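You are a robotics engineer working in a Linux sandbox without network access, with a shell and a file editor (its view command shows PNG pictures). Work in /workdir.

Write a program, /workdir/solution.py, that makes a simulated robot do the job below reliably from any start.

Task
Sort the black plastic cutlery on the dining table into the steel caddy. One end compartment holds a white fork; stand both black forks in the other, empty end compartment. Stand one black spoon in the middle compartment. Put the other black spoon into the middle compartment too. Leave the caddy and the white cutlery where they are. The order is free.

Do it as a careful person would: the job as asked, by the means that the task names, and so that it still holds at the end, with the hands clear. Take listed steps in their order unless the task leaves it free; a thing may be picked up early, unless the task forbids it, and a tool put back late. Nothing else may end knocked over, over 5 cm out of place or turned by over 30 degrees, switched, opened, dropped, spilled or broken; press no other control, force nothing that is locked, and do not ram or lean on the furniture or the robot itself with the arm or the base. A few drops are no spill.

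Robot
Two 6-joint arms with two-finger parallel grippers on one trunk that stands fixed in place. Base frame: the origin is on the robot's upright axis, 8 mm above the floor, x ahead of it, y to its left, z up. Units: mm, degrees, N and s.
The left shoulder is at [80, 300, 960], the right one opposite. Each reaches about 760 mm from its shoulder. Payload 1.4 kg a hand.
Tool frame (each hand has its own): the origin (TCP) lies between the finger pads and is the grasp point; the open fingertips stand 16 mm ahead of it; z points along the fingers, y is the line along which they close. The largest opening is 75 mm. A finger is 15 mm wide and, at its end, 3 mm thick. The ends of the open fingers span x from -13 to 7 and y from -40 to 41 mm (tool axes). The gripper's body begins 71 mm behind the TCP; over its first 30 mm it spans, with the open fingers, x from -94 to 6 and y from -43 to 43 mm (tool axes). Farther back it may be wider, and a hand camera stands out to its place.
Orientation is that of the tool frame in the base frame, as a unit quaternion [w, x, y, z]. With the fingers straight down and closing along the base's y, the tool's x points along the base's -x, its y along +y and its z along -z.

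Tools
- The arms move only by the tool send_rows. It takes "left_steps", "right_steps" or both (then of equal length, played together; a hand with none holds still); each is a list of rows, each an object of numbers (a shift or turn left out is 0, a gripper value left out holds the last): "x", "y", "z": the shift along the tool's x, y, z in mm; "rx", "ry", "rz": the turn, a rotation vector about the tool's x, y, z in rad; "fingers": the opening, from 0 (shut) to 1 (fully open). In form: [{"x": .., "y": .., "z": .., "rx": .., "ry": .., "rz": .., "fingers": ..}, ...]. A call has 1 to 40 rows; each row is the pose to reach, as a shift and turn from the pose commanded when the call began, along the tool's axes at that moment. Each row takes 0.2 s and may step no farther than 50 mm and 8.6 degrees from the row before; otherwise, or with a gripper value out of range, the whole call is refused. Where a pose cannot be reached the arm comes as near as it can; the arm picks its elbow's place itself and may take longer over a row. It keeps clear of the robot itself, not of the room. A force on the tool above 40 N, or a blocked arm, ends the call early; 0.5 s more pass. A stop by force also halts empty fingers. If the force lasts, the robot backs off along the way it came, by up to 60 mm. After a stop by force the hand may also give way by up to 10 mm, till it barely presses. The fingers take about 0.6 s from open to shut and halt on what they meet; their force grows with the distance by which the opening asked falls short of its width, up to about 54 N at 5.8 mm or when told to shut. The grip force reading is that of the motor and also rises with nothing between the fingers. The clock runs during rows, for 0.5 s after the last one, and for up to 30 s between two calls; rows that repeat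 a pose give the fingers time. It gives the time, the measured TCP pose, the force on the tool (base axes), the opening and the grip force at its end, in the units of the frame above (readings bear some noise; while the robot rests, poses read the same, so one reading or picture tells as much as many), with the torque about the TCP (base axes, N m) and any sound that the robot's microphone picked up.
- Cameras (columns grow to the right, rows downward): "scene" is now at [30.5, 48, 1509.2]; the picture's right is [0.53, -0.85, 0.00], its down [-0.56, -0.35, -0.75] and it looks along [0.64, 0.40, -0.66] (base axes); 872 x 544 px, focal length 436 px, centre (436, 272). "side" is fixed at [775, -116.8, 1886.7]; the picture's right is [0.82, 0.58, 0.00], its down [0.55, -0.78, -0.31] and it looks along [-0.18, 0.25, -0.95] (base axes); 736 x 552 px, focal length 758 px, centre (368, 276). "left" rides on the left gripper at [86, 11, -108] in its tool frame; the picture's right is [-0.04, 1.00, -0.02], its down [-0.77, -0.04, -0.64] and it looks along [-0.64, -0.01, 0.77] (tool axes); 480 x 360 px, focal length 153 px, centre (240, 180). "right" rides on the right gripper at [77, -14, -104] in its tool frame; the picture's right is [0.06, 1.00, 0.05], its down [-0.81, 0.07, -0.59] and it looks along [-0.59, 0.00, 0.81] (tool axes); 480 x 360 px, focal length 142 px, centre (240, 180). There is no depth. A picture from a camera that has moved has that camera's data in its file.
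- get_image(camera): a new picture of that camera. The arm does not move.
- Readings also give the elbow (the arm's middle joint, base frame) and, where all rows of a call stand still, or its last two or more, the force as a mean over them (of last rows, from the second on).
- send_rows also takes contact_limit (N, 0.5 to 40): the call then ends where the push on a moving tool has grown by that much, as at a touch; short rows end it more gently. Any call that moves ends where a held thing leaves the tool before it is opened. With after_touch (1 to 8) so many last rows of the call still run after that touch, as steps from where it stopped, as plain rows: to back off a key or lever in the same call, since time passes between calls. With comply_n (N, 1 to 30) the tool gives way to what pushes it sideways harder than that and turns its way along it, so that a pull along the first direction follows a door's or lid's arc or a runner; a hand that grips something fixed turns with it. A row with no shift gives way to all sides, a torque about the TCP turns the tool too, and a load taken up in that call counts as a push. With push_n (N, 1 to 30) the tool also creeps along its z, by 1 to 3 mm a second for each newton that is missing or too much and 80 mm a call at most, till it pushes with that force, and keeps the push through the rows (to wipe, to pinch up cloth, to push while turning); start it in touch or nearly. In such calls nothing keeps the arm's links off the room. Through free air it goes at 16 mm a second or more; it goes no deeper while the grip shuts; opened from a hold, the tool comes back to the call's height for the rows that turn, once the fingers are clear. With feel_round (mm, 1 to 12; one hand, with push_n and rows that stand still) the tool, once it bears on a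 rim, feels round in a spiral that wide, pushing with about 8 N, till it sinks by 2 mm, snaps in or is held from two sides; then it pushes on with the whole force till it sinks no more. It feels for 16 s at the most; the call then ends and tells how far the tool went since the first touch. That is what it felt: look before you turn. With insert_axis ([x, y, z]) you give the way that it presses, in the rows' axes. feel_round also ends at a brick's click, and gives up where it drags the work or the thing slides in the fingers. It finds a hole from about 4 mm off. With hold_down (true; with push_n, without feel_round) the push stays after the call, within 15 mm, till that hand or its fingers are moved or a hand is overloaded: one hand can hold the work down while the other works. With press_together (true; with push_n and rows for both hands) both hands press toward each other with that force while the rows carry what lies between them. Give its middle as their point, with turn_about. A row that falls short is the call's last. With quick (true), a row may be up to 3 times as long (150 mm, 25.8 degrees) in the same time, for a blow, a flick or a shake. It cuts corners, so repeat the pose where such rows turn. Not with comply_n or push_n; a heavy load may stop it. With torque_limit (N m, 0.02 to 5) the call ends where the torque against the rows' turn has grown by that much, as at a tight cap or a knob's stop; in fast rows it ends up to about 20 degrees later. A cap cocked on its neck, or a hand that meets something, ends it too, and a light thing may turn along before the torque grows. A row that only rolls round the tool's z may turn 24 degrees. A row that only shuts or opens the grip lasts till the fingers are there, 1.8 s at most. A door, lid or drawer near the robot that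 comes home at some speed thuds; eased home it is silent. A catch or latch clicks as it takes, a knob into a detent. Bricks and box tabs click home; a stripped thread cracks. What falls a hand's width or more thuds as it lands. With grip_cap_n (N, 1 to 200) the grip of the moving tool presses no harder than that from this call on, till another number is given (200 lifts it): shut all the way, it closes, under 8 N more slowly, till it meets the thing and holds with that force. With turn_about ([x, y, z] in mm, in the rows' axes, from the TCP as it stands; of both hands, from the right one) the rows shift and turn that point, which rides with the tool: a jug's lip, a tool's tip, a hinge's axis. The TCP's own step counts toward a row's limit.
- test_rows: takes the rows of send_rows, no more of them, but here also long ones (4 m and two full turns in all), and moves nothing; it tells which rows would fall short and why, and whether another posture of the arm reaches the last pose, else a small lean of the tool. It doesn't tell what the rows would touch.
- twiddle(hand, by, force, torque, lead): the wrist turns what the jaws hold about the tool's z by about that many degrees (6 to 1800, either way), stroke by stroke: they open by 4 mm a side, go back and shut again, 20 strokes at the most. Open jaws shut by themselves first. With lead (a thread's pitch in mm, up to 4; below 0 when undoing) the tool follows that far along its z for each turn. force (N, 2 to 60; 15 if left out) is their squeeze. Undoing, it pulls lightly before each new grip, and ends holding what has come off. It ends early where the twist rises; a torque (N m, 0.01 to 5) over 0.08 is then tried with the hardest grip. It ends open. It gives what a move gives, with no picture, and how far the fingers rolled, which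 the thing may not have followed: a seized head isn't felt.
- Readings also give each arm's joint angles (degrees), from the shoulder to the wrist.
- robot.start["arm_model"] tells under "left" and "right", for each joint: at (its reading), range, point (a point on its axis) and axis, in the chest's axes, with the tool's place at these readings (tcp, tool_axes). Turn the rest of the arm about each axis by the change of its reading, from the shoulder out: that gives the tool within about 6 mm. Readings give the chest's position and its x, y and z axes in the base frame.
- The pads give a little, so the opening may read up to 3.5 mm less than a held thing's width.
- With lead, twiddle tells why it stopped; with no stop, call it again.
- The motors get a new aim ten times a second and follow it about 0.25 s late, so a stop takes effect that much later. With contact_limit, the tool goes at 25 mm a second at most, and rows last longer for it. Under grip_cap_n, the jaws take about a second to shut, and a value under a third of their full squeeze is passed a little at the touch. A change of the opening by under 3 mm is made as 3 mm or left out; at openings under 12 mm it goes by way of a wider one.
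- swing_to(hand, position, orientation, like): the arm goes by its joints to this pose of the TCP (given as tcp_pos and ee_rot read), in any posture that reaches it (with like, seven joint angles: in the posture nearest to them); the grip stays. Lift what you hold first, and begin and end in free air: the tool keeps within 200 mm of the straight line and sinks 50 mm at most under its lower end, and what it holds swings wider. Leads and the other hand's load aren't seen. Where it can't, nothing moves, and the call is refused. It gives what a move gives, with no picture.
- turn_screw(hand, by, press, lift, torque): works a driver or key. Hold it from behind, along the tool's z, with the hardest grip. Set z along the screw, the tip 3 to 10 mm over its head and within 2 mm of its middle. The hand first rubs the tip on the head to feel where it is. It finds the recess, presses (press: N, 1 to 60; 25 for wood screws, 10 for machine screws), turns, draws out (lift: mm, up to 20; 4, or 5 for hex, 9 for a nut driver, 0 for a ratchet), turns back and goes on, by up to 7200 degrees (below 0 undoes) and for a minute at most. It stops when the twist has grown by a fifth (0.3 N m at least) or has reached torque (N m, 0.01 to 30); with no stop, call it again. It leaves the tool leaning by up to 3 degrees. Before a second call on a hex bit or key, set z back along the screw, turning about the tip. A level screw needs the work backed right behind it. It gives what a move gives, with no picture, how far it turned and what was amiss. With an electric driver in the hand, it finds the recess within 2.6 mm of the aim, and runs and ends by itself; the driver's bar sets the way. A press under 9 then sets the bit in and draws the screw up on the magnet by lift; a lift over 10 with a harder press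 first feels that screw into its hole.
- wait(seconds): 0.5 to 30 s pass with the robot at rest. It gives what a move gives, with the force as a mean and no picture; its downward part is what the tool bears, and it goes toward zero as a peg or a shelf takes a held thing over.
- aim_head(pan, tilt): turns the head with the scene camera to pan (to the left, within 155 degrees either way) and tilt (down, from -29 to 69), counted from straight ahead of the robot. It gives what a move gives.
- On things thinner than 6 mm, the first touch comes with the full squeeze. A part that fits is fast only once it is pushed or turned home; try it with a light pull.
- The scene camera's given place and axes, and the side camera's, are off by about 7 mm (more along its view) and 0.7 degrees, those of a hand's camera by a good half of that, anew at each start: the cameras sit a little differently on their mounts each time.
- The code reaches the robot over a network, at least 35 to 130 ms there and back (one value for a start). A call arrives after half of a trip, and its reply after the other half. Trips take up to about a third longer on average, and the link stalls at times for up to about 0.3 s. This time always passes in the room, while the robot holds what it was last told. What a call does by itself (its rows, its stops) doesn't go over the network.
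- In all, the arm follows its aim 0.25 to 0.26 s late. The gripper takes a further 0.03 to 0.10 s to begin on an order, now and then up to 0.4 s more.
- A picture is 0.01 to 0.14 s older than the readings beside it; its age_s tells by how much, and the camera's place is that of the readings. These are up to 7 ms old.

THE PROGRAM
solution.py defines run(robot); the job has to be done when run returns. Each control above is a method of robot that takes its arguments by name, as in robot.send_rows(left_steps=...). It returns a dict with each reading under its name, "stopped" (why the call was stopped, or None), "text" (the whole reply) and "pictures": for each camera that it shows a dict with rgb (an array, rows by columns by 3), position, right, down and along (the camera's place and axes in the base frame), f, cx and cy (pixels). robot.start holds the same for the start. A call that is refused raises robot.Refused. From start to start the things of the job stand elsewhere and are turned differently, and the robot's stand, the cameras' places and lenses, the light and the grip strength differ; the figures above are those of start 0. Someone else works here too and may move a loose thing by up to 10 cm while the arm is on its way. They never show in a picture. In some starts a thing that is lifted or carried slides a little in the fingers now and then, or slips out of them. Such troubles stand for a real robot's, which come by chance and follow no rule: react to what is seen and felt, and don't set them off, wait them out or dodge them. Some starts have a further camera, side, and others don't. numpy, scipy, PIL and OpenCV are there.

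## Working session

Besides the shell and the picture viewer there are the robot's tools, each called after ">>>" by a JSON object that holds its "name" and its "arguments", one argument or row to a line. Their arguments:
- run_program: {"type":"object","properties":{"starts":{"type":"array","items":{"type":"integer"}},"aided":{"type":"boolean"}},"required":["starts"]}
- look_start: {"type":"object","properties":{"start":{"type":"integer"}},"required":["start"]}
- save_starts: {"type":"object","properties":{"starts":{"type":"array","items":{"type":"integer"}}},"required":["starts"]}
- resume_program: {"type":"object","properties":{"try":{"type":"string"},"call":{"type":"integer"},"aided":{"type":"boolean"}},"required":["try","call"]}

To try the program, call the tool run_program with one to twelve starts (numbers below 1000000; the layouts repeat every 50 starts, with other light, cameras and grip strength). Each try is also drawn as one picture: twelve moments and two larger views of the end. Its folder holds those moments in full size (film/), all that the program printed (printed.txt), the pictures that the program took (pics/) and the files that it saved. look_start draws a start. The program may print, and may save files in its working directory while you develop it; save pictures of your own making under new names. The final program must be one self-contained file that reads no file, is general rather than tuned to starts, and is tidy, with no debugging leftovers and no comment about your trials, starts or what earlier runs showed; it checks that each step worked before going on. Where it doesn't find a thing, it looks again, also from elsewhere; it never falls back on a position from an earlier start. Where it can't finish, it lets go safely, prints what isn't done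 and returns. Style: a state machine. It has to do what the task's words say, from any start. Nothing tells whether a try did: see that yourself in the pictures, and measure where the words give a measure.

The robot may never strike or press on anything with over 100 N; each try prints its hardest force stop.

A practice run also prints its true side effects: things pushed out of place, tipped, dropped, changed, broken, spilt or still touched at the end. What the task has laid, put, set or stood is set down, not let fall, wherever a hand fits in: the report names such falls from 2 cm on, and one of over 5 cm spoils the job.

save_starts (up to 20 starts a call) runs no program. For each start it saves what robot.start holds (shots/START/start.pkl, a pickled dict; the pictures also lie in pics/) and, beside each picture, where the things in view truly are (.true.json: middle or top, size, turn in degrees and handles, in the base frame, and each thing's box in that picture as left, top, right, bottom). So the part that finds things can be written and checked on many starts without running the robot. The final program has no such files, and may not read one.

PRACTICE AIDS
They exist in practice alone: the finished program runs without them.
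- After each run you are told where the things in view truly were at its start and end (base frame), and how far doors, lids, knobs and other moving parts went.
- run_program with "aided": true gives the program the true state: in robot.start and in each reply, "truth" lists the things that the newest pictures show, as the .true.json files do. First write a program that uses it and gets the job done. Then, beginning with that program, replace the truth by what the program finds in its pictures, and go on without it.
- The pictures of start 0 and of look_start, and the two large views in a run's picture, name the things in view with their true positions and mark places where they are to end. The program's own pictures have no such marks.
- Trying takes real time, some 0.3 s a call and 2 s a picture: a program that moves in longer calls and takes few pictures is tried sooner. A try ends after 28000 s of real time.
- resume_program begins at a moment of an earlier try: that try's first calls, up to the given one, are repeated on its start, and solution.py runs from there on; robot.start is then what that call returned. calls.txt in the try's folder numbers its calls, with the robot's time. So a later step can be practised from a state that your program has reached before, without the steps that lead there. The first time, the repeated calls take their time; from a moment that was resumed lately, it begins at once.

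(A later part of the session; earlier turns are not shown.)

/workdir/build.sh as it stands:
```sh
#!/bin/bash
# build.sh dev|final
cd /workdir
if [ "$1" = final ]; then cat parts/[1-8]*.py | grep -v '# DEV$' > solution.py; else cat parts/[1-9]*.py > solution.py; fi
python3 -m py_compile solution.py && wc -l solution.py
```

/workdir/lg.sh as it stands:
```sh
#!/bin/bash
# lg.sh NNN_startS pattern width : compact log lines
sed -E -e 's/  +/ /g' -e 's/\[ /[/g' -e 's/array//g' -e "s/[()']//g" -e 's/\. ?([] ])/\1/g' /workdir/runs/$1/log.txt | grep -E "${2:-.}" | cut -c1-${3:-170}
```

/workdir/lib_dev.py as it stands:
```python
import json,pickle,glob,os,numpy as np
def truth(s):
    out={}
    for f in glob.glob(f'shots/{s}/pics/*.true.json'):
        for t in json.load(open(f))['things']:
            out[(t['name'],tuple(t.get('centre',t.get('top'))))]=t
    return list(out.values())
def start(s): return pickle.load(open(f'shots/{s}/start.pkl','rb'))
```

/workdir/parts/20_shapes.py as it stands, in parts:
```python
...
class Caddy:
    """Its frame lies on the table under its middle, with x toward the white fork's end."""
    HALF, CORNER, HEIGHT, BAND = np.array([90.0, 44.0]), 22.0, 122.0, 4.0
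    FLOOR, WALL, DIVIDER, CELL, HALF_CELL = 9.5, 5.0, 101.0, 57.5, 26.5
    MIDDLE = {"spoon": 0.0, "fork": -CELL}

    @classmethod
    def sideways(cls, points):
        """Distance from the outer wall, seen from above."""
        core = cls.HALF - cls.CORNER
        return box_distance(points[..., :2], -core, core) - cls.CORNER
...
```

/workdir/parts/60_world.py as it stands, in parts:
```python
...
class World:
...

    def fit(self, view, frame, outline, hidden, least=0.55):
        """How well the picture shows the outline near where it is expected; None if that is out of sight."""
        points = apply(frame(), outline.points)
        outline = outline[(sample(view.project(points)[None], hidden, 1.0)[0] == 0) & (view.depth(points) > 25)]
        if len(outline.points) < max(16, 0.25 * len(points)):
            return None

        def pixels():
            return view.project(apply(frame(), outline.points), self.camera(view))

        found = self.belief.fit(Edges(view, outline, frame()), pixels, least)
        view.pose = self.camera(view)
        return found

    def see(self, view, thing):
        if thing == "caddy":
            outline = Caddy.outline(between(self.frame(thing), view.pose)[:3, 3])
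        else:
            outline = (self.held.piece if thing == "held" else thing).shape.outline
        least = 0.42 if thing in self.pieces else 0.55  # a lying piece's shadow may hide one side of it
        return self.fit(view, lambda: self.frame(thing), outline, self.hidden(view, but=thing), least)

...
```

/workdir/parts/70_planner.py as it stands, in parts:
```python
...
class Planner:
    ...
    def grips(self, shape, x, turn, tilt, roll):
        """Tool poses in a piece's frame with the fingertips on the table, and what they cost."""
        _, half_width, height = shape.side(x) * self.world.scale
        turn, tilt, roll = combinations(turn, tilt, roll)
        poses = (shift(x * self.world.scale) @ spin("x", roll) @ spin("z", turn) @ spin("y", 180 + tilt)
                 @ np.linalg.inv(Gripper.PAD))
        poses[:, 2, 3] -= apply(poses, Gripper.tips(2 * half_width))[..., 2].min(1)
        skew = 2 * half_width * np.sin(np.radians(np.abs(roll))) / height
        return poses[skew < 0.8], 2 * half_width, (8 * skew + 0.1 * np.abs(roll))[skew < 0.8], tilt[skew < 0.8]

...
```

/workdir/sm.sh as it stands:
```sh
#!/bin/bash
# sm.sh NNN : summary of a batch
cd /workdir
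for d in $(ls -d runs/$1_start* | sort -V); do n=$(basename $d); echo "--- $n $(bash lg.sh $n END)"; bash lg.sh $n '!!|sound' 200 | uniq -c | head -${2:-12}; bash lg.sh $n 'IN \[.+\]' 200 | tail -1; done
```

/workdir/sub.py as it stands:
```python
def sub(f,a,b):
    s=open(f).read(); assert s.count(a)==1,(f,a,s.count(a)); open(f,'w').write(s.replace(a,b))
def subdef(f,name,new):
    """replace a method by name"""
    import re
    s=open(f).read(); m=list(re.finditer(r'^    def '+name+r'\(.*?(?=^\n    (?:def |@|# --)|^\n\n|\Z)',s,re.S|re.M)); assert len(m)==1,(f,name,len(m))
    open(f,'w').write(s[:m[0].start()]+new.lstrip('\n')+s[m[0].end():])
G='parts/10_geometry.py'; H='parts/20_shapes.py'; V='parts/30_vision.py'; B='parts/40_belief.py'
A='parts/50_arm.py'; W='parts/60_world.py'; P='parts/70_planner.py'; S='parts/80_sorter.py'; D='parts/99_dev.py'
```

```bash
cd /workdir && python3 - <<'E'
from sub import *
sub(H,'np.array([90.0, 44.0]), 22.0, 122.0, 4.0','np.array([90.2, 43.9]), 20.6, 122.0, 4.5')
sub(W,'hidden, least=0.55):','hidden, least=0.55):')
sub(W,'''        least = 0.42 if thing in self.pieces else 0.55  # a lying piece's shadow may hide one side of it''','''        least = {"held": 0.55, "caddy": 0.5}.get(thing, 0.42)  # a shadow on the table may hide one side''')
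sub(P,'''        return poses[skew < 0.8], 2 * half_width, (8 * skew + 0.1 * np.abs(roll))[skew < 0.8], tilt[skew < 0.8]''','''        cost, holds = 8 * skew + 0.01 * roll ** 2, skew < 0.8
        return poses[holds], 2 * half_width, cost[holds], tilt[holds]''')
E
python3 tmp/t_bench.py | tail -27 | cut -c1-90; bash build.sh dev; python3 mock.py 10 0.1 | tail -8
```

```text
013_start0   [ 1.4 -1.1 -1.6] [-0.2 -0.6 -3.9] 92/3 88/3 78/1 77/1
013_start13  [-0.8 -0.6  0.3] [ 0.5 -0.8 -2.4] 80/2 73/2 97/1 96/1
013_start4   [ 1.3 -1.  -1. ] [ 0.1 -0.6 -0.1] 93/1 74/1 98/1 92/2
013_start7   [ 0.5 -0.3 -0.4] [ 1.1 -0.5 -2. ] 89/2 98/4 82/0 0/2
014_start1   [ 3.4 -2.4 -6.6] [ 3.4 -2.2 -4.2] 65/1 84/3 93/3 84/1 84/0
014_start16  [ 3.3 -1.5 -3. ] [-0.  -0.9 -2.1] 94/2 83/2 76/5 78/3 89/2
014_start20  [ 2.7 -0.5 -1.6] [ 1.5 -0.2  1. ] 92/1 75/10 94/6 95/1 94/1
014_start24  [-0.4 -0.1  4.2] [ 0.9 -0.5 -2.3] 94/9 85/4 74/2 0/1
014_start26  [ 0.5 -0.8 -1.5] [-3.6  0.6  3.5] 81/2 *73/15 88/6 82/4 87/2 85/8 83/1
014_start3   [ 0.6 -0.5 -1.1] [-0.8  0.4  4.9] 75/4 88/2 91/9 95/1 86/12
015_start0   [ 0.2 -0.8 -0.8] [-3.   0.1  1.1] 91/3 86/4 82/1 74/1 76/1
015_start2   [ 5.7 -2.7 -4.8] [ 4.6 -2.5 -3.7] 87/4 83/2 73/0 70/0 71/0
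015_start20  [ 1.   0.1 -0.3] [-0.3  0.5  0.4] 91/1 89/4 94/6 95/1 96/0
015_start3   [-0.6 -0.2  0.1] [-1.9  0.6  4.9] 74/2 89/1 93/9 96/2 92/6
015_start5   [ 1.7 -0.8 -2.8] [ 0.2 -0.4 -2. ] 87/4 80/3 86/4 0/0
021_start10  [ 3.5 -1.5 -3.5] [ 3.5 -1.5 -3.5] 90/7 86/6
021_start11  [-0.9  0.3  7.7] [-0.6  0.2  1.5] 79/3 96/2 94/0 0/0
021_start12  [ 1.3  0.3 -6.7] [-0.2  0.2  0.7] 77/2 70/1 74/2 76/1 77/0
021_start14  [ 1.8 -0.6  5.8] [ 1.8 -0.7 -3.1] 94/1 77/4 81/1 76/0 80/1
021_start20  [ 0.2  0.  -0.5] [ 0.4 -0.1 -1.2] 92/1 92/5 92/5 95/1 95/0
021_start5   [ 1.1 -0.6 -2.1] [ 0.2 -0.3 -2. ] 87/4 80/1 86/3 0/1
021_start8   [-0.5 -0.  -1.3] [-0.5 -0.  -1.3] 71/2 73/2 95/5 0/0
021_start9   [  4.4  -2.4 -12.5] [ 4.  -2.2 -6.2] 79/2 78/3 69/1 67/1 64/1
026_start10  [ 3.6 -1.6 -3.9] [ 2.9 -1.2 -2.5] 87/7 87/5 86/3 80/2
026_start17  [ 0.4 -0.   6.2] [ 3.3 -0.9 -1.4] 92/2 93/5 88/1 83/1 83/1
026_start19  [-1.2  0.6  0.9] [0.4 0.1 0.4] 84/3 90/3 88/0 88/0 88/0
[ 1.3 -0.7 -1.2  0.7 -0.5 -1. ] [2.2 1.1 4.3 2.1 1.  2.8]
1595 solution.py
10 calls 144 seen 4 left 2 held False
```

```bash
cd /workdir && cat mock.py; grep -E '!!|END' log.txt tmp/log.txt tmp/mock/log.txt 2>/dev/null | head
```

```text
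"""python3 mock.py START TROUBLE_RATE [SEED]: runs solution.py (dev or final) against a kinematic stand-in with faked sight."""
import sys, os; sys.path[:0] = ['/workdir']
from lib_dev import *
s, rate = int(sys.argv[1]), float(sys.argv[2]); rng = np.random.default_rng(int(sys.argv[3]) if len(sys.argv) > 3 else 0)
d = start(s); T = truth(s); os.makedirs(f'/tmp/mock{s}', exist_ok=True); os.chdir(f'/tmp/mock{s}')
import builtins
exec(compile(open('/workdir/solution.py').read(), '/workdir/solution.py', 'exec'))
l = [t for t in T if 'left caddy' in t['name']][0]; sc = l['size'][1] / 78; Z = l['top'][2] - 9.5 * sc
M = dict(pieces=None, w=None, calls=0)
class Robot:
    class Refused(Exception): pass
    def __init__(r):
        r.start = d; r.now = {k: v for k, v in d.items() if k != 'pictures'}; r.now['stopped'] = None
        r.k = {h: Arm(r, h, Belief()) for h in ('left', 'right')}; r.cmd = {h: a.reading for h, a in r.k.items()}
    def get_image(r, camera): return d
    def aim_head(r, pan, tilt): return r.now
    def wait(r, seconds): return r.now
    def send_rows(r, grip_cap_n=None, **kw):
        (key, rows), = kw.items(); h = key[:-6]; k = r.k[h]; last = r.cmd[h]; w = M['w']; M['calls'] += 1; assert 0 < len(rows) <= 40 and M['calls'] < 3000
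        for row in rows:
            assert all(np.isfinite(v) for v in row.values())
            p = r.cmd[h] @ from_six([row['x'], row['y'], row['z'], *np.degrees([row['rx'], row['ry'], row['rz']])])
            if steps_apart(last, p, 50, 8.6) > 1: raise r.Refused('row too long')
            last = p
        r.cmd[h] = p; r.now['stopped'] = None
        if 'fingers' in row: r.now[h + '_width'] = 75 * row['fingers'] or (24.0 if grip_cap_n else 0.0)
        if rng.random() < rate:
            r.now['stopped'] = 'mock stop'
            if w and w.held and rng.random() < .5: r.now[h + '_width'] = 0.0
        p = shift(z=max(0, Z - apply(p, Gripper.tips(r.now[h + '_width']))[:, 2].min())) @ p
        q = k.inverse(p)
        if np.isnan(q).any(): return r.now
        p = k.forward(q.clip(k.low - 15 * (np.arange(6) == 2), k.high))
        if r.now['stopped']: r.cmd[h] = p
        r.now.update({h + '_tcp_pos': p[:3, 3].tolist(), h + '_ee_rot': np.roll(Rotation.from_matrix(p[:3, :3]).as_quat(), 1).tolist(),
                      h + '_joint angles': [k.sign * q[0], q[1], 0, q[2], q[3], k.sign * q[4] + 90, k.sign * q[5]]})
        return r.now
_lp, _lc, _fit, _let, _take = World.locate_pieces, World.locate_caddy, Belief.fit, Sorter.let_go, World.take
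def lc(w, view):
    if M['w'] is None: w.belief.reset('table', [Z, sc], [.5, .002]); M['w'] = w
    return _lc(w, view) if view.name == 'scene' else rng.random() > rate
def lp(w, view):
    if M['pieces'] is None:
        M['top'] = _lp(w, view); M['pieces'] = {p: w.belief[p].copy() for p in w.lying}; M['n'] = len(w.lying)
    w.lying = list(M['pieces'])
    for p, v in M['pieces'].items(): w.belief.reset(p, v, [1, 1, 1])
    return M['top']
def let(S):
    w = S.world; P = w.pose('held')
    if P[2, 0] > .8 and Caddy.sideways(between(w.frame('caddy'), P)[:3, 3]) < 0: del M['pieces'][S.grip.piece]
    else: M['pieces'][S.grip.piece] = [*P[:2, 3], bearing(P[:, 0])]
    _let(S)
_rake = Sorter.rake
def rake(S):
    M['pieces'][S.grip.piece][:2] = S.spot[:2, 3]; return _rake(S)
World.locate_pieces, World.locate_caddy, Sorter.let_go, Sorter.rake = lp, lc, let, rake
Belief.fit = lambda b, *a: _fit(b, *a) if M['pieces'] is None else 0.9 * (rng.random() > rate)
_id = World.identify
World.identify = lambda w, v, p, sh: _id(w, v, p, sh if M['pieces'] is None else [p.shape])
if hasattr(World, 'sees_head'): World.sees_head = lambda *a: rng.random() > rate
run(Robot())
builtins.print(s, 'calls', M['calls'], 'seen', M['n'], 'left', len(M['pieces']), 'held', M['w'].held is not None)
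```

```bash
cd /workdir && (python3 mock.py 29 0 | tail -3 &) ; python3 mock.py 15 0.01 | tail -3; sleep 5
```

```text
15 calls 206 seen 4 left 0 held False
29 calls 173 seen 3 left 0 held False
```

>>> {"name": "run_program", "arguments": {
  "starts": [10,15,17,18,19,21,22,23,25,27,28,29],
  "aided": true
}}

```text
start 10: the program ran to its end; ended at 340 s after 213 calls; force stops 0; side effects: none; picture: runs/028_start10/film.png
truly, at the start (base frame, mm): plastic fork middle [347.0, -67.0, 729.0], turned -135.0 degrees; left caddy compartment top [525.0, 91.0, 733.0], turned 6.0 degrees; plastic fork middle [381.0, 41.0, 729.0], turned -12.0 degrees; plastic spoon middle [412.0, 161.0, 729.0], turned -98.0 degrees; middle caddy compartment top [585.0, 98.0, 733.0], turned 6.0 degrees; plastic spoon middle [288.0, 219.0, 729.0], turned 68.0 degrees; plastic fork middle [577.0, -178.0, 729.0], turned 99.0 degrees; plastic fork middle [592.0, -152.0, 727.0], turned 101.0 degrees; cutlery caddy middle [585.0, 98.0, 787.0], turned 6.0 degrees; plastic fork middle [605.0, -146.0, 735.0], turned 73.0 degrees; plastic spoon middle [617.0, -178.0, 735.0], turned 74.0 degrees; plastic fork middle [638.0, 125.0, 813.0], turned 97.0 degrees; small flowered vase middle [573.0, 504.0, 756.0], turned -4.0 degrees; plastic fork middle [617.0, -141.0, 729.0], turned 95.0 degrees; plastic fork middle [655.0, -197.0, 729.0], turned 106.0 degrees; plastic spoon middle [648.0, -141.0, 734.0], turned 120.0 degrees
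truly, at the end (base frame, mm): plastic fork middle [504.0, 66.0, 816.0], turned -169.0 degrees; left caddy compartment top [525.0, 91.0, 733.0], turned 6.0 degrees; plastic fork middle [499.0, 111.0, 817.0], turned -173.0 degrees; plastic spoon middle [573.0, 117.0, 805.0], turned 179.0 degrees; middle caddy compartment top [585.0, 98.0, 733.0], turned 6.0 degrees; plastic spoon middle [565.0, 73.0, 813.0], turned -131.0 degrees

start 15: the program ran to its end; ended at 473 s after 306 calls; force stops 0; side effects: none; picture: runs/028_start15/film.png
truly, at the start (base frame, mm): plastic fork middle [551.0, -169.0, 786.0], turned 20.0 degrees; left caddy compartment top [717.0, 70.0, 789.0], turned -3.0 degrees; plastic fork middle [535.0, 58.0, 786.0], turned 13.0 degrees; plastic spoon middle [655.0, 306.0, 786.0], turned -120.0 degrees; middle caddy compartment top [777.0, 67.0, 789.0], turned -3.0 degrees; plastic spoon middle [470.0, 276.0, 786.0], turned -96.0 degrees; plastic fork middle [728.0, -239.0, 786.0], turned 89.0 degrees; plastic fork middle [747.0, -214.0, 784.0], turned 91.0 degrees; plastic fork middle [764.0, -210.0, 791.0], turned 63.0 degrees; plastic spoon middle [770.0, -247.0, 791.0], turned 64.0 degrees; plastic fork middle [778.0, -208.0, 786.0], turned 85.0 degrees; plastic fork middle [807.0, -275.0, 786.0], turned 96.0 degrees; plastic spoon middle [810.0, -213.0, 790.0], turned 110.0 degrees; plastic fork middle [834.0, -280.0, 789.0], turned 73.0 degrees
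truly, at the end (base frame, mm): plastic fork middle [693.0, 48.0, 872.0], turned -162.0 degrees; left caddy compartment top [716.0, 70.0, 789.0], turned -3.0 degrees; plastic fork middle [695.0, 95.0, 872.0], turned 167.0 degrees; plastic spoon middle [756.0, 47.0, 868.0], turned -150.0 degrees; middle caddy compartment top [777.0, 67.0, 789.0], turned -3.0 degrees; plastic spoon middle [756.0, 90.0, 869.0], turned 140.0 degrees

start 17: the program ran to its end; ended at 344 s after 210 calls; force stops 0; side effects: none; picture: runs/028_start17/film.png
truly, at the start (base frame, mm): plastic fork middle [356.0, -293.0, 712.0], turned -97.0 degrees; left caddy compartment top [484.0, -82.0, 715.0], turned 10.0 degrees; plastic fork middle [360.0, -118.0, 712.0], turned 147.0 degrees; plastic spoon middle [520.0, 35.0, 712.0], turned -5.0 degrees; middle caddy compartment top [538.0, -73.0, 715.0], turned 10.0 degrees; plastic spoon middle [356.0, 70.0, 712.0], turned -104.0 degrees; cutlery caddy middle [538.0, -73.0, 765.0], turned 10.0 degrees; plastic fork middle [588.0, -44.0, 789.0], turned 101.0 degrees; plastic fork middle [502.0, -352.0, 712.0], turned 87.0 degrees; plastic fork middle [519.0, -330.0, 710.0], turned 90.0 degrees; plastic fork middle [534.0, -326.0, 717.0], turned 62.0 degrees; plastic fork middle [547.0, -325.0, 712.0], turned 84.0 degrees; plastic spoon middle [539.0, -359.0, 717.0], turned 63.0 degrees; plastic spoon middle [575.0, -330.0, 716.0], turned 108.0 degrees; plastic spoon middle [590.0, -290.0, 712.0], turned 98.0 degrees
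truly, at the end (base frame, mm): plastic fork middle [458.0, -62.0, 792.0], turned -174.0 degrees; left caddy compartment top [483.0, -80.0, 715.0], turned 9.0 degrees; plastic fork middle [464.0, -103.0, 791.0], turned -157.0 degrees; plastic spoon middle [521.0, -96.0, 788.0], turned -148.0 degrees; middle caddy compartment top [538.0, -71.0, 715.0], turned 9.0 degrees; plastic spoon middle [526.0, -52.0, 781.0], turned -175.0 degrees

start 18: the program ran to its end; ended at 430 s after 271 calls; force stops 0; side effects: none; picture: runs/028_start18/film.png
truly, at the start (base frame, mm): plastic fork middle [614.0, 54.0, 792.0], turned -110.0 degrees; left caddy compartment top [728.0, 247.0, 796.0], turned 0.0 degrees; plastic fork middle [617.0, 176.0, 792.0], turned 145.0 degrees; plastic spoon middle [681.0, 417.0, 792.0], turned 95.0 degrees; middle caddy compartment top [784.0, 246.0, 796.0], turned 0.0 degrees; plastic spoon middle [494.0, 317.0, 792.0], turned -68.0 degrees; cutlery caddy middle [784.0, 246.0, 846.0], turned 0.0 degrees; plastic fork middle [842.0, 268.0, 872.0], turned 97.0 degrees
truly, at the end (base frame, mm): plastic fork middle [704.0, 227.0, 874.0], turned -166.0 degrees; left caddy compartment top [728.0, 247.0, 796.0], turned 0.0 degrees; plastic fork middle [705.0, 268.0, 874.0], turned -180.0 degrees; plastic spoon middle [764.0, 268.0, 870.0], turned 135.0 degrees; middle caddy compartment top [784.0, 246.0, 796.0], turned 0.0 degrees; plastic spoon middle [763.0, 223.0, 871.0], turned -126.0 degrees

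start 19: the program ran to its end; ended at 324 s after 209 calls; force stops 0; side effects: none; picture: runs/028_start19/film.png
truly, at the start (base frame, mm): plastic fork middle [391.0, -223.0, 711.0], turned 50.0 degrees; left caddy compartment top [541.0, -7.0, 715.0], turned 12.0 degrees; plastic fork middle [389.0, -72.0, 711.0], turned 180.0 degrees; plastic spoon middle [543.0, 126.0, 711.0], turned 68.0 degrees; middle caddy compartment top [593.0, 4.0, 715.0], turned 12.0 degrees; plastic spoon middle [352.0, 201.0, 711.0], turned -92.0 degrees; plastic fork middle [531.0, -282.0, 711.0], turned 87.0 degrees; plastic fork middle [549.0, -260.0, 709.0], turned 90.0 degrees; plastic fork middle [564.0, -257.0, 716.0], turned 62.0 degrees; cutlery caddy middle [593.0, 4.0, 763.0], turned 12.0 degrees; plastic spoon middle [569.0, -289.0, 716.0], turned 63.0 degrees; plastic fork middle [576.0, -255.0, 711.0], turned 84.0 degrees; plastic spoon middle [605.0, -260.0, 715.0], turned 108.0 degrees; plastic fork middle [640.0, 34.0, 787.0], turned 108.0 degrees; plastic spoon middle [620.0, -220.0, 711.0], turned 97.0 degrees
truly, at the end (base frame, mm): plastic fork middle [515.0, 8.0, 789.0], turned -172.0 degrees; left caddy compartment top [541.0, -7.0, 715.0], turned 12.0 degrees; plastic fork middle [524.0, -32.0, 789.0], turned -161.0 degrees; plastic spoon middle [570.0, 20.0, 786.0], turned 180.0 degrees; middle caddy compartment top [593.0, 4.0, 715.0], turned 12.0 degrees; plastic spoon middle [578.0, -21.0, 786.0], turned -113.0 degrees

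start 21: the program ran to its end; ended at 396 s after 259 calls; force stops 0; side effects: none; picture: runs/028_start21/film.png
truly, at the start (base frame, mm): plastic fork middle [343.0, -137.0, 731.0], turned -71.0 degrees; left caddy compartment top [544.0, 42.0, 735.0], turned 7.0 degrees; plastic fork middle [479.0, -65.0, 731.0], turned -3.0 degrees; plastic spoon middle [480.0, 173.0, 731.0], turned -44.0 degrees; middle caddy compartment top [597.0, 48.0, 735.0], turned 7.0 degrees; plastic spoon middle [345.0, 133.0, 731.0], turned -93.0 degrees; cutlery caddy middle [597.0, 48.0, 783.0], turned 7.0 degrees; plastic fork middle [649.0, 75.0, 807.0], turned 103.0 degrees
truly, at the end (base frame, mm): plastic fork middle [520.0, 60.0, 808.0], turned 171.0 degrees; left caddy compartment top [544.0, 42.0, 735.0], turned 7.0 degrees; plastic fork middle [525.0, 18.0, 808.0], turned -159.0 degrees; plastic spoon middle [575.0, 66.0, 805.0], turned 151.0 degrees; middle caddy compartment top [597.0, 48.0, 735.0], turned 7.0 degrees; plastic spoon middle [580.0, 24.0, 805.0], turned -145.0 degrees

start 22: the program ran to its end; ended at 279 s after 177 calls; force stops 0; side effects: none; picture: runs/028_start22/film.png
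truly, at the start (base frame, mm): plastic fork middle [269.0, -168.0, 698.0], turned -110.0 degrees; left caddy compartment top [484.0, -5.0, 701.0], turned 0.0 degrees; plastic fork middle [354.0, -30.0, 698.0], turned 144.0 degrees; plastic spoon middle [426.0, 240.0, 698.0], turned 76.0 degrees; middle caddy compartment top [536.0, -5.0, 701.0], turned 0.0 degrees; plastic spoon middle [302.0, 114.0, 698.0], turned -62.0 degrees; cutlery caddy middle [536.0, -5.0, 748.0], turned 0.0 degrees; plastic fork middle [589.0, 14.0, 771.0], turned 93.0 degrees; plastic fork middle [505.0, -256.0, 698.0], turned 88.0 degrees; plastic fork middle [522.0, -234.0, 696.0], turned 91.0 degrees; plastic fork middle [537.0, -230.0, 702.0], turned 62.0 degrees; plastic spoon middle [542.0, -263.0, 702.0], turned 63.0 degrees; plastic fork middle [549.0, -229.0, 698.0], turned 84.0 degrees; plastic spoon middle [578.0, -234.0, 702.0], turned 109.0 degrees; plastic spoon middle [592.0, -193.0, 698.0], turned 98.0 degrees; plastic fork middle [575.0, -288.0, 698.0], turned 95.0 degrees
truly, at the end (base frame, mm): plastic fork middle [464.0, 16.0, 772.0], turned -180.0 degrees; left caddy compartment top [484.0, -5.0, 701.0], turned 0.0 degrees; plastic fork middle [464.0, -25.0, 772.0], turned -161.0 degrees; plastic spoon middle [518.0, 15.0, 769.0], turned 171.0 degrees; middle caddy compartment top [536.0, -5.0, 701.0], turned 0.0 degrees; plastic spoon middle [528.0, -21.0, 763.0], turned -168.0 degrees

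start 23: the program ran to its end; ended at 328 s after 215 calls; force stops 0; side effects: none; picture: runs/028_start23/film.png
truly, at the start (base frame, mm): plastic fork middle [470.0, -231.0, 746.0], turned -29.0 degrees; left caddy compartment top [547.0, 14.0, 750.0], turned 5.0 degrees; plastic fork middle [350.0, -70.0, 746.0], turned -165.0 degrees; plastic spoon middle [506.0, 224.0, 746.0], turned 178.0 degrees; middle caddy compartment top [607.0, 19.0, 750.0], turned 5.0 degrees; plastic spoon middle [389.0, 60.0, 746.0], turned -132.0 degrees; plastic fork middle [590.0, -263.0, 746.0], turned 97.0 degrees; plastic fork middle [605.0, -237.0, 744.0], turned 99.0 degrees; plastic fork middle [620.0, -231.0, 752.0], turned 71.0 degrees; small flowered vase middle [609.0, 433.0, 774.0], turned -5.0 degrees; plastic spoon middle [631.0, -264.0, 753.0], turned 72.0 degrees; plastic fork middle [632.0, -227.0, 746.0], turned 93.0 degrees; plastic spoon middle [663.0, -228.0, 751.0], turned 118.0 degrees; plastic fork middle [669.0, -286.0, 746.0], turned 104.0 degrees; plastic fork middle [694.0, -287.0, 750.0], turned 83.0 degrees; plastic spoon middle [672.0, -183.0, 746.0], turned 107.0 degrees
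truly, at the end (base frame, mm): plastic fork middle [525.0, -11.0, 834.0], turned -150.0 degrees; left caddy compartment top [547.0, 14.0, 750.0], turned 5.0 degrees; plastic fork middle [522.0, 37.0, 835.0], turned 157.0 degrees; plastic spoon middle [587.0, -8.0, 831.0], turned -132.0 degrees; middle caddy compartment top [607.0, 19.0, 750.0], turned 5.0 degrees; plastic spoon middle [583.0, 42.0, 831.0], turned 151.0 degrees

start 25: the program ran to its end; ended at 518 s after 223 calls; force stops 0; side effects: black spoon is still touched; picture: runs/028_start25/film.png
truly, at the start (base frame, mm): plastic fork middle [470.0, -242.0, 712.0], turned -26.0 degrees; left caddy compartment top [527.0, -69.0, 715.0], turned 13.0 degrees; plastic fork middle [322.0, -134.0, 712.0], turned 129.0 degrees; plastic spoon middle [484.0, 68.0, 712.0], turned 24.0 degrees; middle caddy compartment top [583.0, -56.0, 715.0], turned 13.0 degrees; plastic spoon middle [333.0, 142.0, 712.0], turned 13.0 degrees; cutlery caddy middle [583.0, -56.0, 767.0], turned 13.0 degrees; plastic fork middle [631.0, -24.0, 792.0], turned 104.0 degrees
truly, at the end (base frame, mm): plastic fork middle [499.0, -56.0, 795.0], turned -175.0 degrees; left caddy compartment top [527.0, -69.0, 715.0], turned 13.0 degrees; plastic fork middle [509.0, -95.0, 795.0], turned -149.0 degrees; plastic spoon middle [372.0, 288.0, 1517.0], turned 177.0 degrees; middle caddy compartment top [583.0, -56.0, 715.0], turned 13.0 degrees; plastic spoon middle [570.0, -41.0, 784.0], turned -177.0 degrees; plastic fork middle [587.0, -335.0, 712.0], turned 99.0 degrees; plastic fork middle [600.0, -309.0, 710.0], turned 101.0 degrees; plastic fork middle [614.0, -303.0, 717.0], turned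 73.0 degrees; plastic spoon middle [626.0, -335.0, 717.0], turned 74.0 degrees; plastic fork middle [626.0, -299.0, 712.0], turned 95.0 degrees; plastic spoon middle [655.0, -299.0, 716.0], turned 120.0 degrees; plastic spoon middle [662.0, -256.0, 712.0], turned 109.0 degrees; plastic fork middle [663.0, -354.0, 712.0], turned 106.0 degrees; plastic fork middle [687.0, -355.0, 715.0], turned 84.0 degrees; plastic fork middle [698.0, -338.0, 719.0], turned 57.0 degrees

start 27: the program ran to its end; ended at 531 s after 314 calls; force stops 0; side effects: none; picture: runs/028_start27/film.png
truly, at the start (base frame, mm): plastic fork middle [457.0, -183.0, 707.0], turned -180.0 degrees; left caddy compartment top [548.0, -75.0, 711.0], turned -3.0 degrees; plastic fork middle [408.0, -87.0, 707.0], turned 17.0 degrees; plastic spoon middle [557.0, 47.0, 707.0], turned -57.0 degrees; middle caddy compartment top [601.0, -78.0, 711.0], turned -3.0 degrees; plastic spoon middle [348.0, 61.0, 707.0], turned -141.0 degrees; cutlery caddy middle [601.0, -78.0, 759.0], turned -3.0 degrees; plastic fork middle [556.0, -340.0, 707.0], turned 89.0 degrees; plastic fork middle [572.0, -317.0, 705.0], turned 92.0 degrees; plastic fork middle [587.0, -313.0, 712.0], turned 63.0 degrees
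truly, at the end (base frame, mm): plastic fork middle [526.0, -54.0, 785.0], turned 163.0 degrees; left caddy compartment top [547.0, -75.0, 711.0], turned -3.0 degrees; plastic fork middle [524.0, -93.0, 785.0], turned -173.0 degrees; plastic spoon middle [580.0, -99.0, 782.0], turned -155.0 degrees; middle caddy compartment top [601.0, -78.0, 711.0], turned -3.0 degrees; plastic spoon middle [582.0, -56.0, 782.0], turned 145.0 degrees

start 28: the program ran to its end; ended at 365 s after 234 calls; force stops 0; side effects: none; picture: runs/028_start28/film.png
truly, at the start (base frame, mm): plastic fork middle [378.0, -257.0, 728.0], turned 173.0 degrees; left caddy compartment top [515.0, -64.0, 732.0], turned -24.0 degrees; plastic fork middle [301.0, -56.0, 728.0], turned -123.0 degrees; plastic spoon middle [437.0, 195.0, 728.0], turned -35.0 degrees; middle caddy compartment top [567.0, -87.0, 732.0], turned -24.0 degrees; plastic spoon middle [307.0, 174.0, 728.0], turned 85.0 degrees; cutlery caddy middle [567.0, -87.0, 783.0], turned -24.0 degrees; plastic fork middle [506.0, -333.0, 728.0], turned 86.0 degrees; plastic fork middle [626.0, -91.0, 808.0], turned 67.0 degrees; plastic fork middle [525.0, -310.0, 726.0], turned 89.0 degrees; plastic fork middle [540.0, -307.0, 734.0], turned 60.0 degrees; plastic fork middle [553.0, -306.0, 728.0], turned 83.0 degrees; plastic spoon middle [545.0, -341.0, 734.0], turned 61.0 degrees; lid middle [670.0, 498.0, 909.0], turned 36.0 degrees; plastic spoon middle [583.0, -312.0, 733.0], turned 107.0 degrees; plastic spoon middle [600.0, -270.0, 728.0], turned 96.0 degrees
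truly, at the end (base frame, mm): plastic fork middle [490.0, -90.0, 810.0], turned -142.0 degrees; left caddy compartment top [515.0, -64.0, 732.0], turned -24.0 degrees; plastic fork middle [508.0, -40.0, 810.0], turned 148.0 degrees; plastic spoon middle [564.0, -72.0, 799.0], turned 135.0 degrees; middle caddy compartment top [567.0, -87.0, 732.0], turned -24.0 degrees; plastic spoon middle [540.0, -97.0, 807.0], turned 168.0 degrees

start 29: the program ran to its end; ended at 495 s after 309 calls; force stops 0; side effects: none; picture: runs/028_start29/film.png
truly, at the start (base frame, mm): plastic fork middle [572.0, -108.0, 789.0], turned 50.0 degrees; left caddy compartment top [763.0, 150.0, 793.0], turned 7.0 degrees; plastic fork middle [642.0, 96.0, 789.0], turned 39.0 degrees; plastic spoon middle [667.0, 403.0, 789.0], turned 166.0 degrees; middle caddy compartment top [824.0, 157.0, 793.0], turned 7.0 degrees; plastic spoon middle [569.0, 257.0, 789.0], turned -85.0 degrees
truly, at the end (base frame, mm): plastic fork middle [741.0, 126.0, 877.0], turned 180.0 degrees; left caddy compartment top [763.0, 150.0, 793.0], turned 7.0 degrees; plastic fork middle [738.0, 172.0, 876.0], turned 167.0 degrees; plastic spoon middle [805.0, 131.0, 873.0], turned -166.0 degrees; middle caddy compartment top [824.0, 157.0, 793.0], turned 7.0 degrees; plastic spoon middle [811.0, 181.0, 866.0], turned -169.0 degrees
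```

```bash
cd /workdir && bash sm.sh 028 14
```

```text
--- 028_start10 END cpu 70 grasps 5 setbacks 0
 IN [f, [-84., -22., 93], 96, 0, f, [-84., 23., 94], 93, 1, s, [-10., 21., 82], 113, -6, s, [-23., -22., 90], 94, 3]
--- 028_start15 END cpu 102 grasps 8 setbacks 1
      1 !! grasp: stopped in row 2 left hand: the held thing left the tool; the commanded pose is now the measured one
 IN [f, [-82., -24., 89], 100, -1, f, [-82., 23., 89], 99, -1, s, [-19., -22., 85], 100, 3, s, [-21., 21., 86], 94, 2]
--- 028_start17 END cpu 72 grasps 5 setbacks 0
 IN [f, [-75., 22., 83], 95, 0, f, [-77., -20., 82], 97, 1, s, [-19., -23., 79], 95, 2, s, [-7., 20., 72], 113, -6]
--- 028_start18 END cpu 102 grasps 8 setbacks 1
      1 !! approach: the piece is not where it was
 IN [f, [-80., -20., 86], 96, 0, f, [-79., 21., 86], 96, 0, s, [-20., 22., 82], 95, 2, s, [-21., -23., 83], 93, 2]
--- 028_start19 END cpu 71 grasps 5 setbacks 0
 IN [f, [-76., 19., 81], 95, 0, f, [-75., -22., 81], 96, 0, s, [-19., 19., 78], 95, 2, s, [-20., -23., 78], 93, 3]
--- 028_start21 END cpu 85 grasps 7 setbacks 1
      1 !! approach: the piece is not where it was
 IN [f, [-73., 16., 81], 98, 0, f, [-73., -26., 81], 97, 0, s, [-18., 16., 78], 96, 2, s, [-18., -26., 78], 94, 1]
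--- 028_start22 END cpu 58 grasps 4 setbacks 0
 IN [f, [-73., 17., 78], 99, 1, f, [-73., -24., 78], 98, 1, s, [-19., 16., 75], 97, 1, s, [-9., -20., 69], 113, -4]
--- 028_start23 END cpu 71 grasps 5 setbacks 0
 IN [f, [-83., -24., 93], 96, 1, f, [-83., 24., 94], 95, 1, s, [-21., -26., 90], 93, 2, s, [-21., 24., 90], 95, 2]
--- 028_start25 END cpu 213 grasps 5 setbacks 2
      1 !! grasp: stopped in row 2 left hand: the held thing left the tool; the commanded pose is now the measured one
      1 !! approach: the piece is not where it was
      1 !! Not done: 1 black spoons not put into the caddy.
 IN [f, [-81., 15., 88], 94, 0, f, [-81., -26., 88], 95, 1, s, [-126., 379., 810], 111, -17, s, [-9., 13., 77], 113, -7]
--- 028_start27 END cpu 112 grasps 9 setbacks 2
      1 !! approach: the piece is not where it was
      1 !! lift: the fingers have no hold of the fork
 IN [f, [-75., 17., 83], 95, 0, f, [-75., -22., 83], 96, 0, s, [-19., -25., 80], 94, 1, s, [-19., 18., 80], 94, 2]
--- 028_start28 END cpu 76 grasps 6 setbacks 1
      1 !! lift: stopped in row 1 left hand: the held thing left the tool; the commanded pose is now the measured one
 IN [f, [-70., -30., 85], 97, 0, f, [-74., 23., 85], 78, -1, s, [-10., 16., 74], 113, -5, s, [-22., -16., 82], 95, 0]
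--- 028_start29 END cpu 115 grasps 9 setbacks 2
      1 !! lift: the fingers have no hold of the spoon
      1 !! approach: the piece is not where it was
 IN [f, [-86., -21., 93], 92, 0, f, [-83., 25., 92], 100, -1, s, [-22., -24., 89], 95, 1, s, [-10., 25., 82], 113, -7]
```

View /workdir/runs/028_start25/film.png

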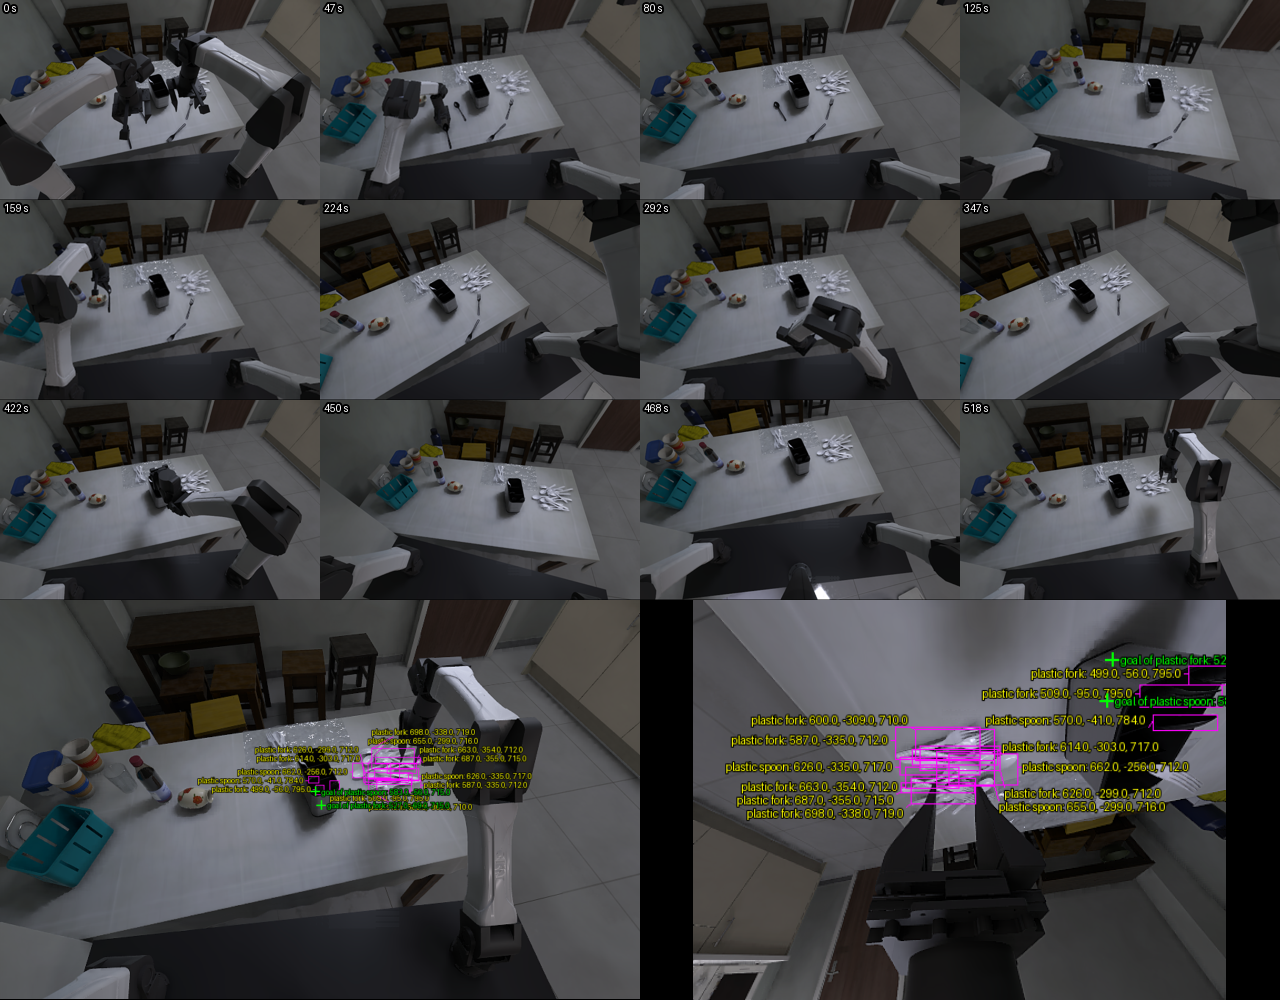

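```bash
cd /workdir && for r in 25 15; do bash lg.sh 028_start$r . 260 | grep -v scene | grep -B14 -A7 '!! grasp' | grep -v fingers; bash lg.sh 028_start$r 'cost|!!' | grep -B1 '!! grasp'; done; for r in 27 28 29; do bash lg.sh 028_start$r . 200 | grep -v scene | grep -B9 -A3 '!! lift'; bash lg.sh 028_start$r 'cost|!!' | grep -B1 '!! lift'; done
```

```text
 51 left spoon0: ok n78 0.76 sur 0 [483.4 73.4 23.9] z 706.9 s 0.984 ERR [-0.6 5.4 0.8] -0.1 0.0
 52 l n2 tool [524.4 94.3 36.7] lag [3.3 -0.1 6.6] 0.7 w 51.3 
 53 left spoon0: ok n78 0.72 sur 0 [483.8 73.3 23.9] z 706.7 s 0.985 ERR [-0.2 5.3 0.6] -0.1 0.0
== grasp t=97.5
 54 l n1 tool [526.3 94.8 31] lag [2.2 -0.2 3.8] 0.4 w 51.3 
 55 l n1 tool [527 94.7 26.2] lag [1.8 -0.4 2.6] 0.4 w 51.3 
 56 l n1 tool [527.5 94.8 26.2] lag [1.8 -0.4 6.1] 0.4 w 51.3 
 57 l n1 tool [528.6 94.2 23.6] lag [3 -1 6.9] 0.8 w 51.3 
 58 l n1 tool [528.5 94.8 23.2] lag [4 -1.1 10] 1.0 w 51.3 
 59 l n1 tool [528.5 95.7 22.6] lag [5.1 -0.2 12.8] 1.2 w 51.3 
 60 l n1 tool [527.7 94.1 23.4] lag [5.4 -0.9 17.1] 0.9 w 51.6 
 61 l n2 tool [527.9 94.1 19.9] lag [5.7 -1 13.9] 1.3 w 32.1 
 62 l n2 tool [530.4 90.1 28.3] lag [0 0 0] 0.0 w 3.0 {stopped: stopped in row 2 left hand: the held thing left the tool; the commanded pose is now the measured one, stopped in row 2 left hand: the held thing left the tool; the commanded pose is now the measur
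!! grasp: stopped in row 2 left hand: the held thing left the tool; the commanded pose is now the measured one
== recover t=108.9
== retire t=108.9
 63 l n1 tool [530.1 90.1 28.7] lag [-0.3 0 -5.6] 0.0 w 3.0 
 64 l n3 tool [529.2 92.1 50] lag [-2.1 1.7 -9.8] 0.8 w 3.0 
 65 l n3 tool [529.1 92 89.8] lag [-4.4 1.1 -14.8] 1.7 w 3.0 
 66 l n28 tool [322.4 296.5 831.2] lag [0.5 -7 -2.1] 0.8 w 3.0 
== survey t=118.4
 cost 12.6 left spoon [483.4 73.7 24.7] pad [50.2 0 12.6] z [-7 -24.1 -96.8] x -1 spot None q [-16.2 77.9 39.2 58.9 14.6 -41.4] cpu 1.6
!! grasp: stopped in row 2 left hand: the held thing left the tool; the commanded pose is now the measured one
 48 left spoon0: ok n78 0.92 sur 1 [654.3 306.4 -120.4] z 780.5 s 1.038 ERR [-0.7 0.4 0.8] -0.4 0.0
 49 l n3 tool [626.2 264 70.5] lag [-0.3 1.9 6.1] 0.5 w 52.1 
 50 left fork0: ok n74 0.64 sur 9 [651.2 307 -120] z 782.3 s 1.035 ERR [-3.8 1 2.5] 0.0 0.0
 50 left spoon0: ok n78 0.86 sur 9 [651.6 308.1 -120.2] z 782.1 s 1.035 ERR [-3.4 2.1 2.3] -0.2 0.0
 51 l n2 tool [621.7 262.3 28] lag [-1.5 1.1 -3.6] 0.7 w 52.1 
 52 l n1 tool [623.6 262.6 28] lag [-2.2 0.2 -6.1] 1.1 w 52.1 
 53 left spoon0: ok n78 0.75 sur 10 [654.6 307.5 -120.3] z 781.5 s 1.035 ERR [-0.4 1.5 1.7] -0.3 0.0
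== grasp t=97.8
 54 l n1 tool [630.3 261 33.2] lag [1.5 -1.7 3.1] 0.5 w 52.1 
 55 l n1 tool [626.8 264.4 31.8] lag [1.3 -0.4 5.2] 0.6 w 52.1 
 56 l n1 tool [627 262.3 29.4] lag [1.4 -1 6.3] 0.7 w 52.1 
 57 l n2 tool [628.1 263.6 26.4] lag [0 0 0] 0.0 w 0.0 {stopped: stopped in row 2 left hand: the held thing left the tool; the commanded pose is now the measured one, stopped in row 2 left hand: the held thing left the tool; the commanded pose is now the measu
!! grasp: stopped in row 2 left hand: the held thing left the tool; the commanded pose is now the measured one
== recover t=104.9
== retire t=104.9
 58 l n1 tool [626.6 264.4 27.8] lag [-1.6 0.8 -4.5] 0.6 w 0.0 
 59 l n3 tool [627.3 264.4 51.9] lag [-2.5 0.4 -5.5] 0.6 w 0.0 
 60 l n3 tool [620.2 267.2 97.5] lag [-1.2 1.3 -5.7] 0.8 w 0.0 
 61 l n26 tool [310.9 303.5 761.3] lag [-5.3 1.3 1.6] 0.5 w 0.0 
== survey t=114.0
 cost 11.6 left spoon [652.9 306.1 -120.7] pad [52.9 0 11.5] z [-17.4 15.4 -97.3] x -1 spot None q [-9.2 67.4 45.1 58.6 -4.3 113] cpu 0.6
!! grasp: stopped in row 2 left hand: the held thing left the tool; the commanded pose is now the measured one
 144 l n1 tool [412.6 -182.9 35.6] lag [-0.6 -3.4 4.8] 0.8 w 40.5 
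 145 l n1 tool [411.7 -180.3 34.9] lag [0 -3.9 7.6] 0.7 w 40.5 
 146 l n1 tool [408.2 -173.3 17.8] lag [-3 2.3 -6.2] 0.9 w 40.5 
 147 l n1 tool [413 -181.8 25.3] lag [-1.3 -0.1 4.7] 0.2 w 40.5 
 148 l n1 tool [412.4 -180.9 23.5] lag [-0.1 -1.3 6.5] 0.3 w 40.5 
 149 l n1 tool [410.1 -178.9 17.4] lag [-1.1 -0.6 3.8] 0.2 w 40.5 
 150 l n2 tool [412.6 -179.3 16.9] lag [1.4 -1.1 3.7] 0.7 w 0.0 
 151 l n2 tool [412.5 -179.6 17.2] lag [1.3 -1.4 4] 0.7 w 0.0 
== lift t=274.8
!! lift: the fingers have no hold of the fork
== recover t=274.8
 152 l n2 tool [412.9 -180.1 19.1] lag [1.7 -1.9 5.9] 0.8 w 32.0 tip [-60.9 -108.1 6.6] 
== retire t=276.0
 cost 10.9 left fork [453.7 -179.3 180.3] pad [44.8 0 8.5] z [-34.2 0 -94] x -1 spot None q [-63 82.3 34.9 51.9 -17.4 116.6] cpu 1.4
!! lift: the fingers have no hold of the fork
 98 l n1 tool [276 -98.3 18.7] lag [3.1 -17.6 35.2] 4.6 w 41.4 
 99 l n1 tool [276.5 -98.1 18.5] lag [4.3 -19 38.4] 5.0 w 41.4 
 100 l n1 tool [276.2 -97.9 18.5] lag [5.3 -20.1 41.7] 5.2 w 41.4 
 101 l n2 tool [275 -96.1 17.1] lag [4.1 -18.6 41.3] 4.9 w 23.6 
 102 l n2 tool [275.1 -96.5 17.1] lag [4.3 -19 41.3] 5.1 w 23.2 
== lift t=171.3
 103 l n3 tool [278.6 -108.3 52.9] lag [3.9 -12 30.1] 4.0 w 23.2 tip [-234 -10.1 33.9] 
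 104 l n3 tool [278 -106.3 76.6] lag [3.1 -10.9 28.7] 4.1 w 23.9 tip [-235.3 -8.5 57.5] 
 105 l n3 tool [278.2 -105.9 79.7] lag [0 0 0] 0.0 w 2.7 tip [-235.4 -8.1 60.1] {stopped: stopped in row 1 left hand: the held thing left the tool; the commanded pose is now the measured one, stopped 
!! lift: stopped in row 1 left hand: the held thing left the tool; the commanded pose is now the measured one
== recover t=174.5
 106 l n2 tool [278.4 -106.9 78.9] lag [0.2 -1.1 -0.7] 0.3 w 33.1 tip [-235 -9 59.2] 
== retire t=175.7
 cost 2.2 left fork [300.9 -57.3 -123] pad [47.4 0 8.5] z [-34.2 0 -94] x -1 spot None q [-72.4 75.5 44.2 71.2 -13.7 49.2] cpu 1.3
!! lift: stopped in row 1 left hand: the held thing left the tool; the commanded pose is now the measured one
 15 left fingers: ok n50 0.97 sur 0 [1.2 -3.1 -1.3 0.1 -0.3 -0.2]
 15 left spoon2: ok n-67 0.84 sur 6 [573.6 260 -85.7] z 784.2 s 1.045 ERR [5.6 3 1.5] 0.3 0.0
== grasp t=38.1
 16 l n1 tool [578.1 205.3 30.3] lag [-1.8 -2.7 -4.6] 0.6 w 52.9 
 17 l n1 tool [579.8 209.2 34.4] lag [1.1 -1.9 3.1] 0.4 w 52.9 
 18 l n1 tool [576.9 209.3 29.5] lag [0.7 -1 1.7] 0.6 w 52.9 
 19 l n2 tool [572.9 206.1 19.6] lag [-1.2 -0.3 0.2] 0.4 w 0.0 
 20 l n2 tool [572.9 206.1 19.6] lag [-1.2 -0.3 0.2] 0.4 w 0.0 
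== lift t=46.2
!! lift: the fingers have no hold of the spoon
== recover t=46.2
 21 l n2 tool [572.1 206.5 17.4] lag [-2 -0 -2] 0.5 w 44.5 tip [-229.5 207.2 2.7] 
== retire t=47.6
 cost 5.8 left spoon [567.9 257.3 -85.7] pad [52.9 0 9.6] z [-7 7 -99.5] x -1 spot None q [-16.8 64.9 45.8 63.8 -5 65.5] cpu 0.7
!! lift: the fingers have no hold of the spoon
```

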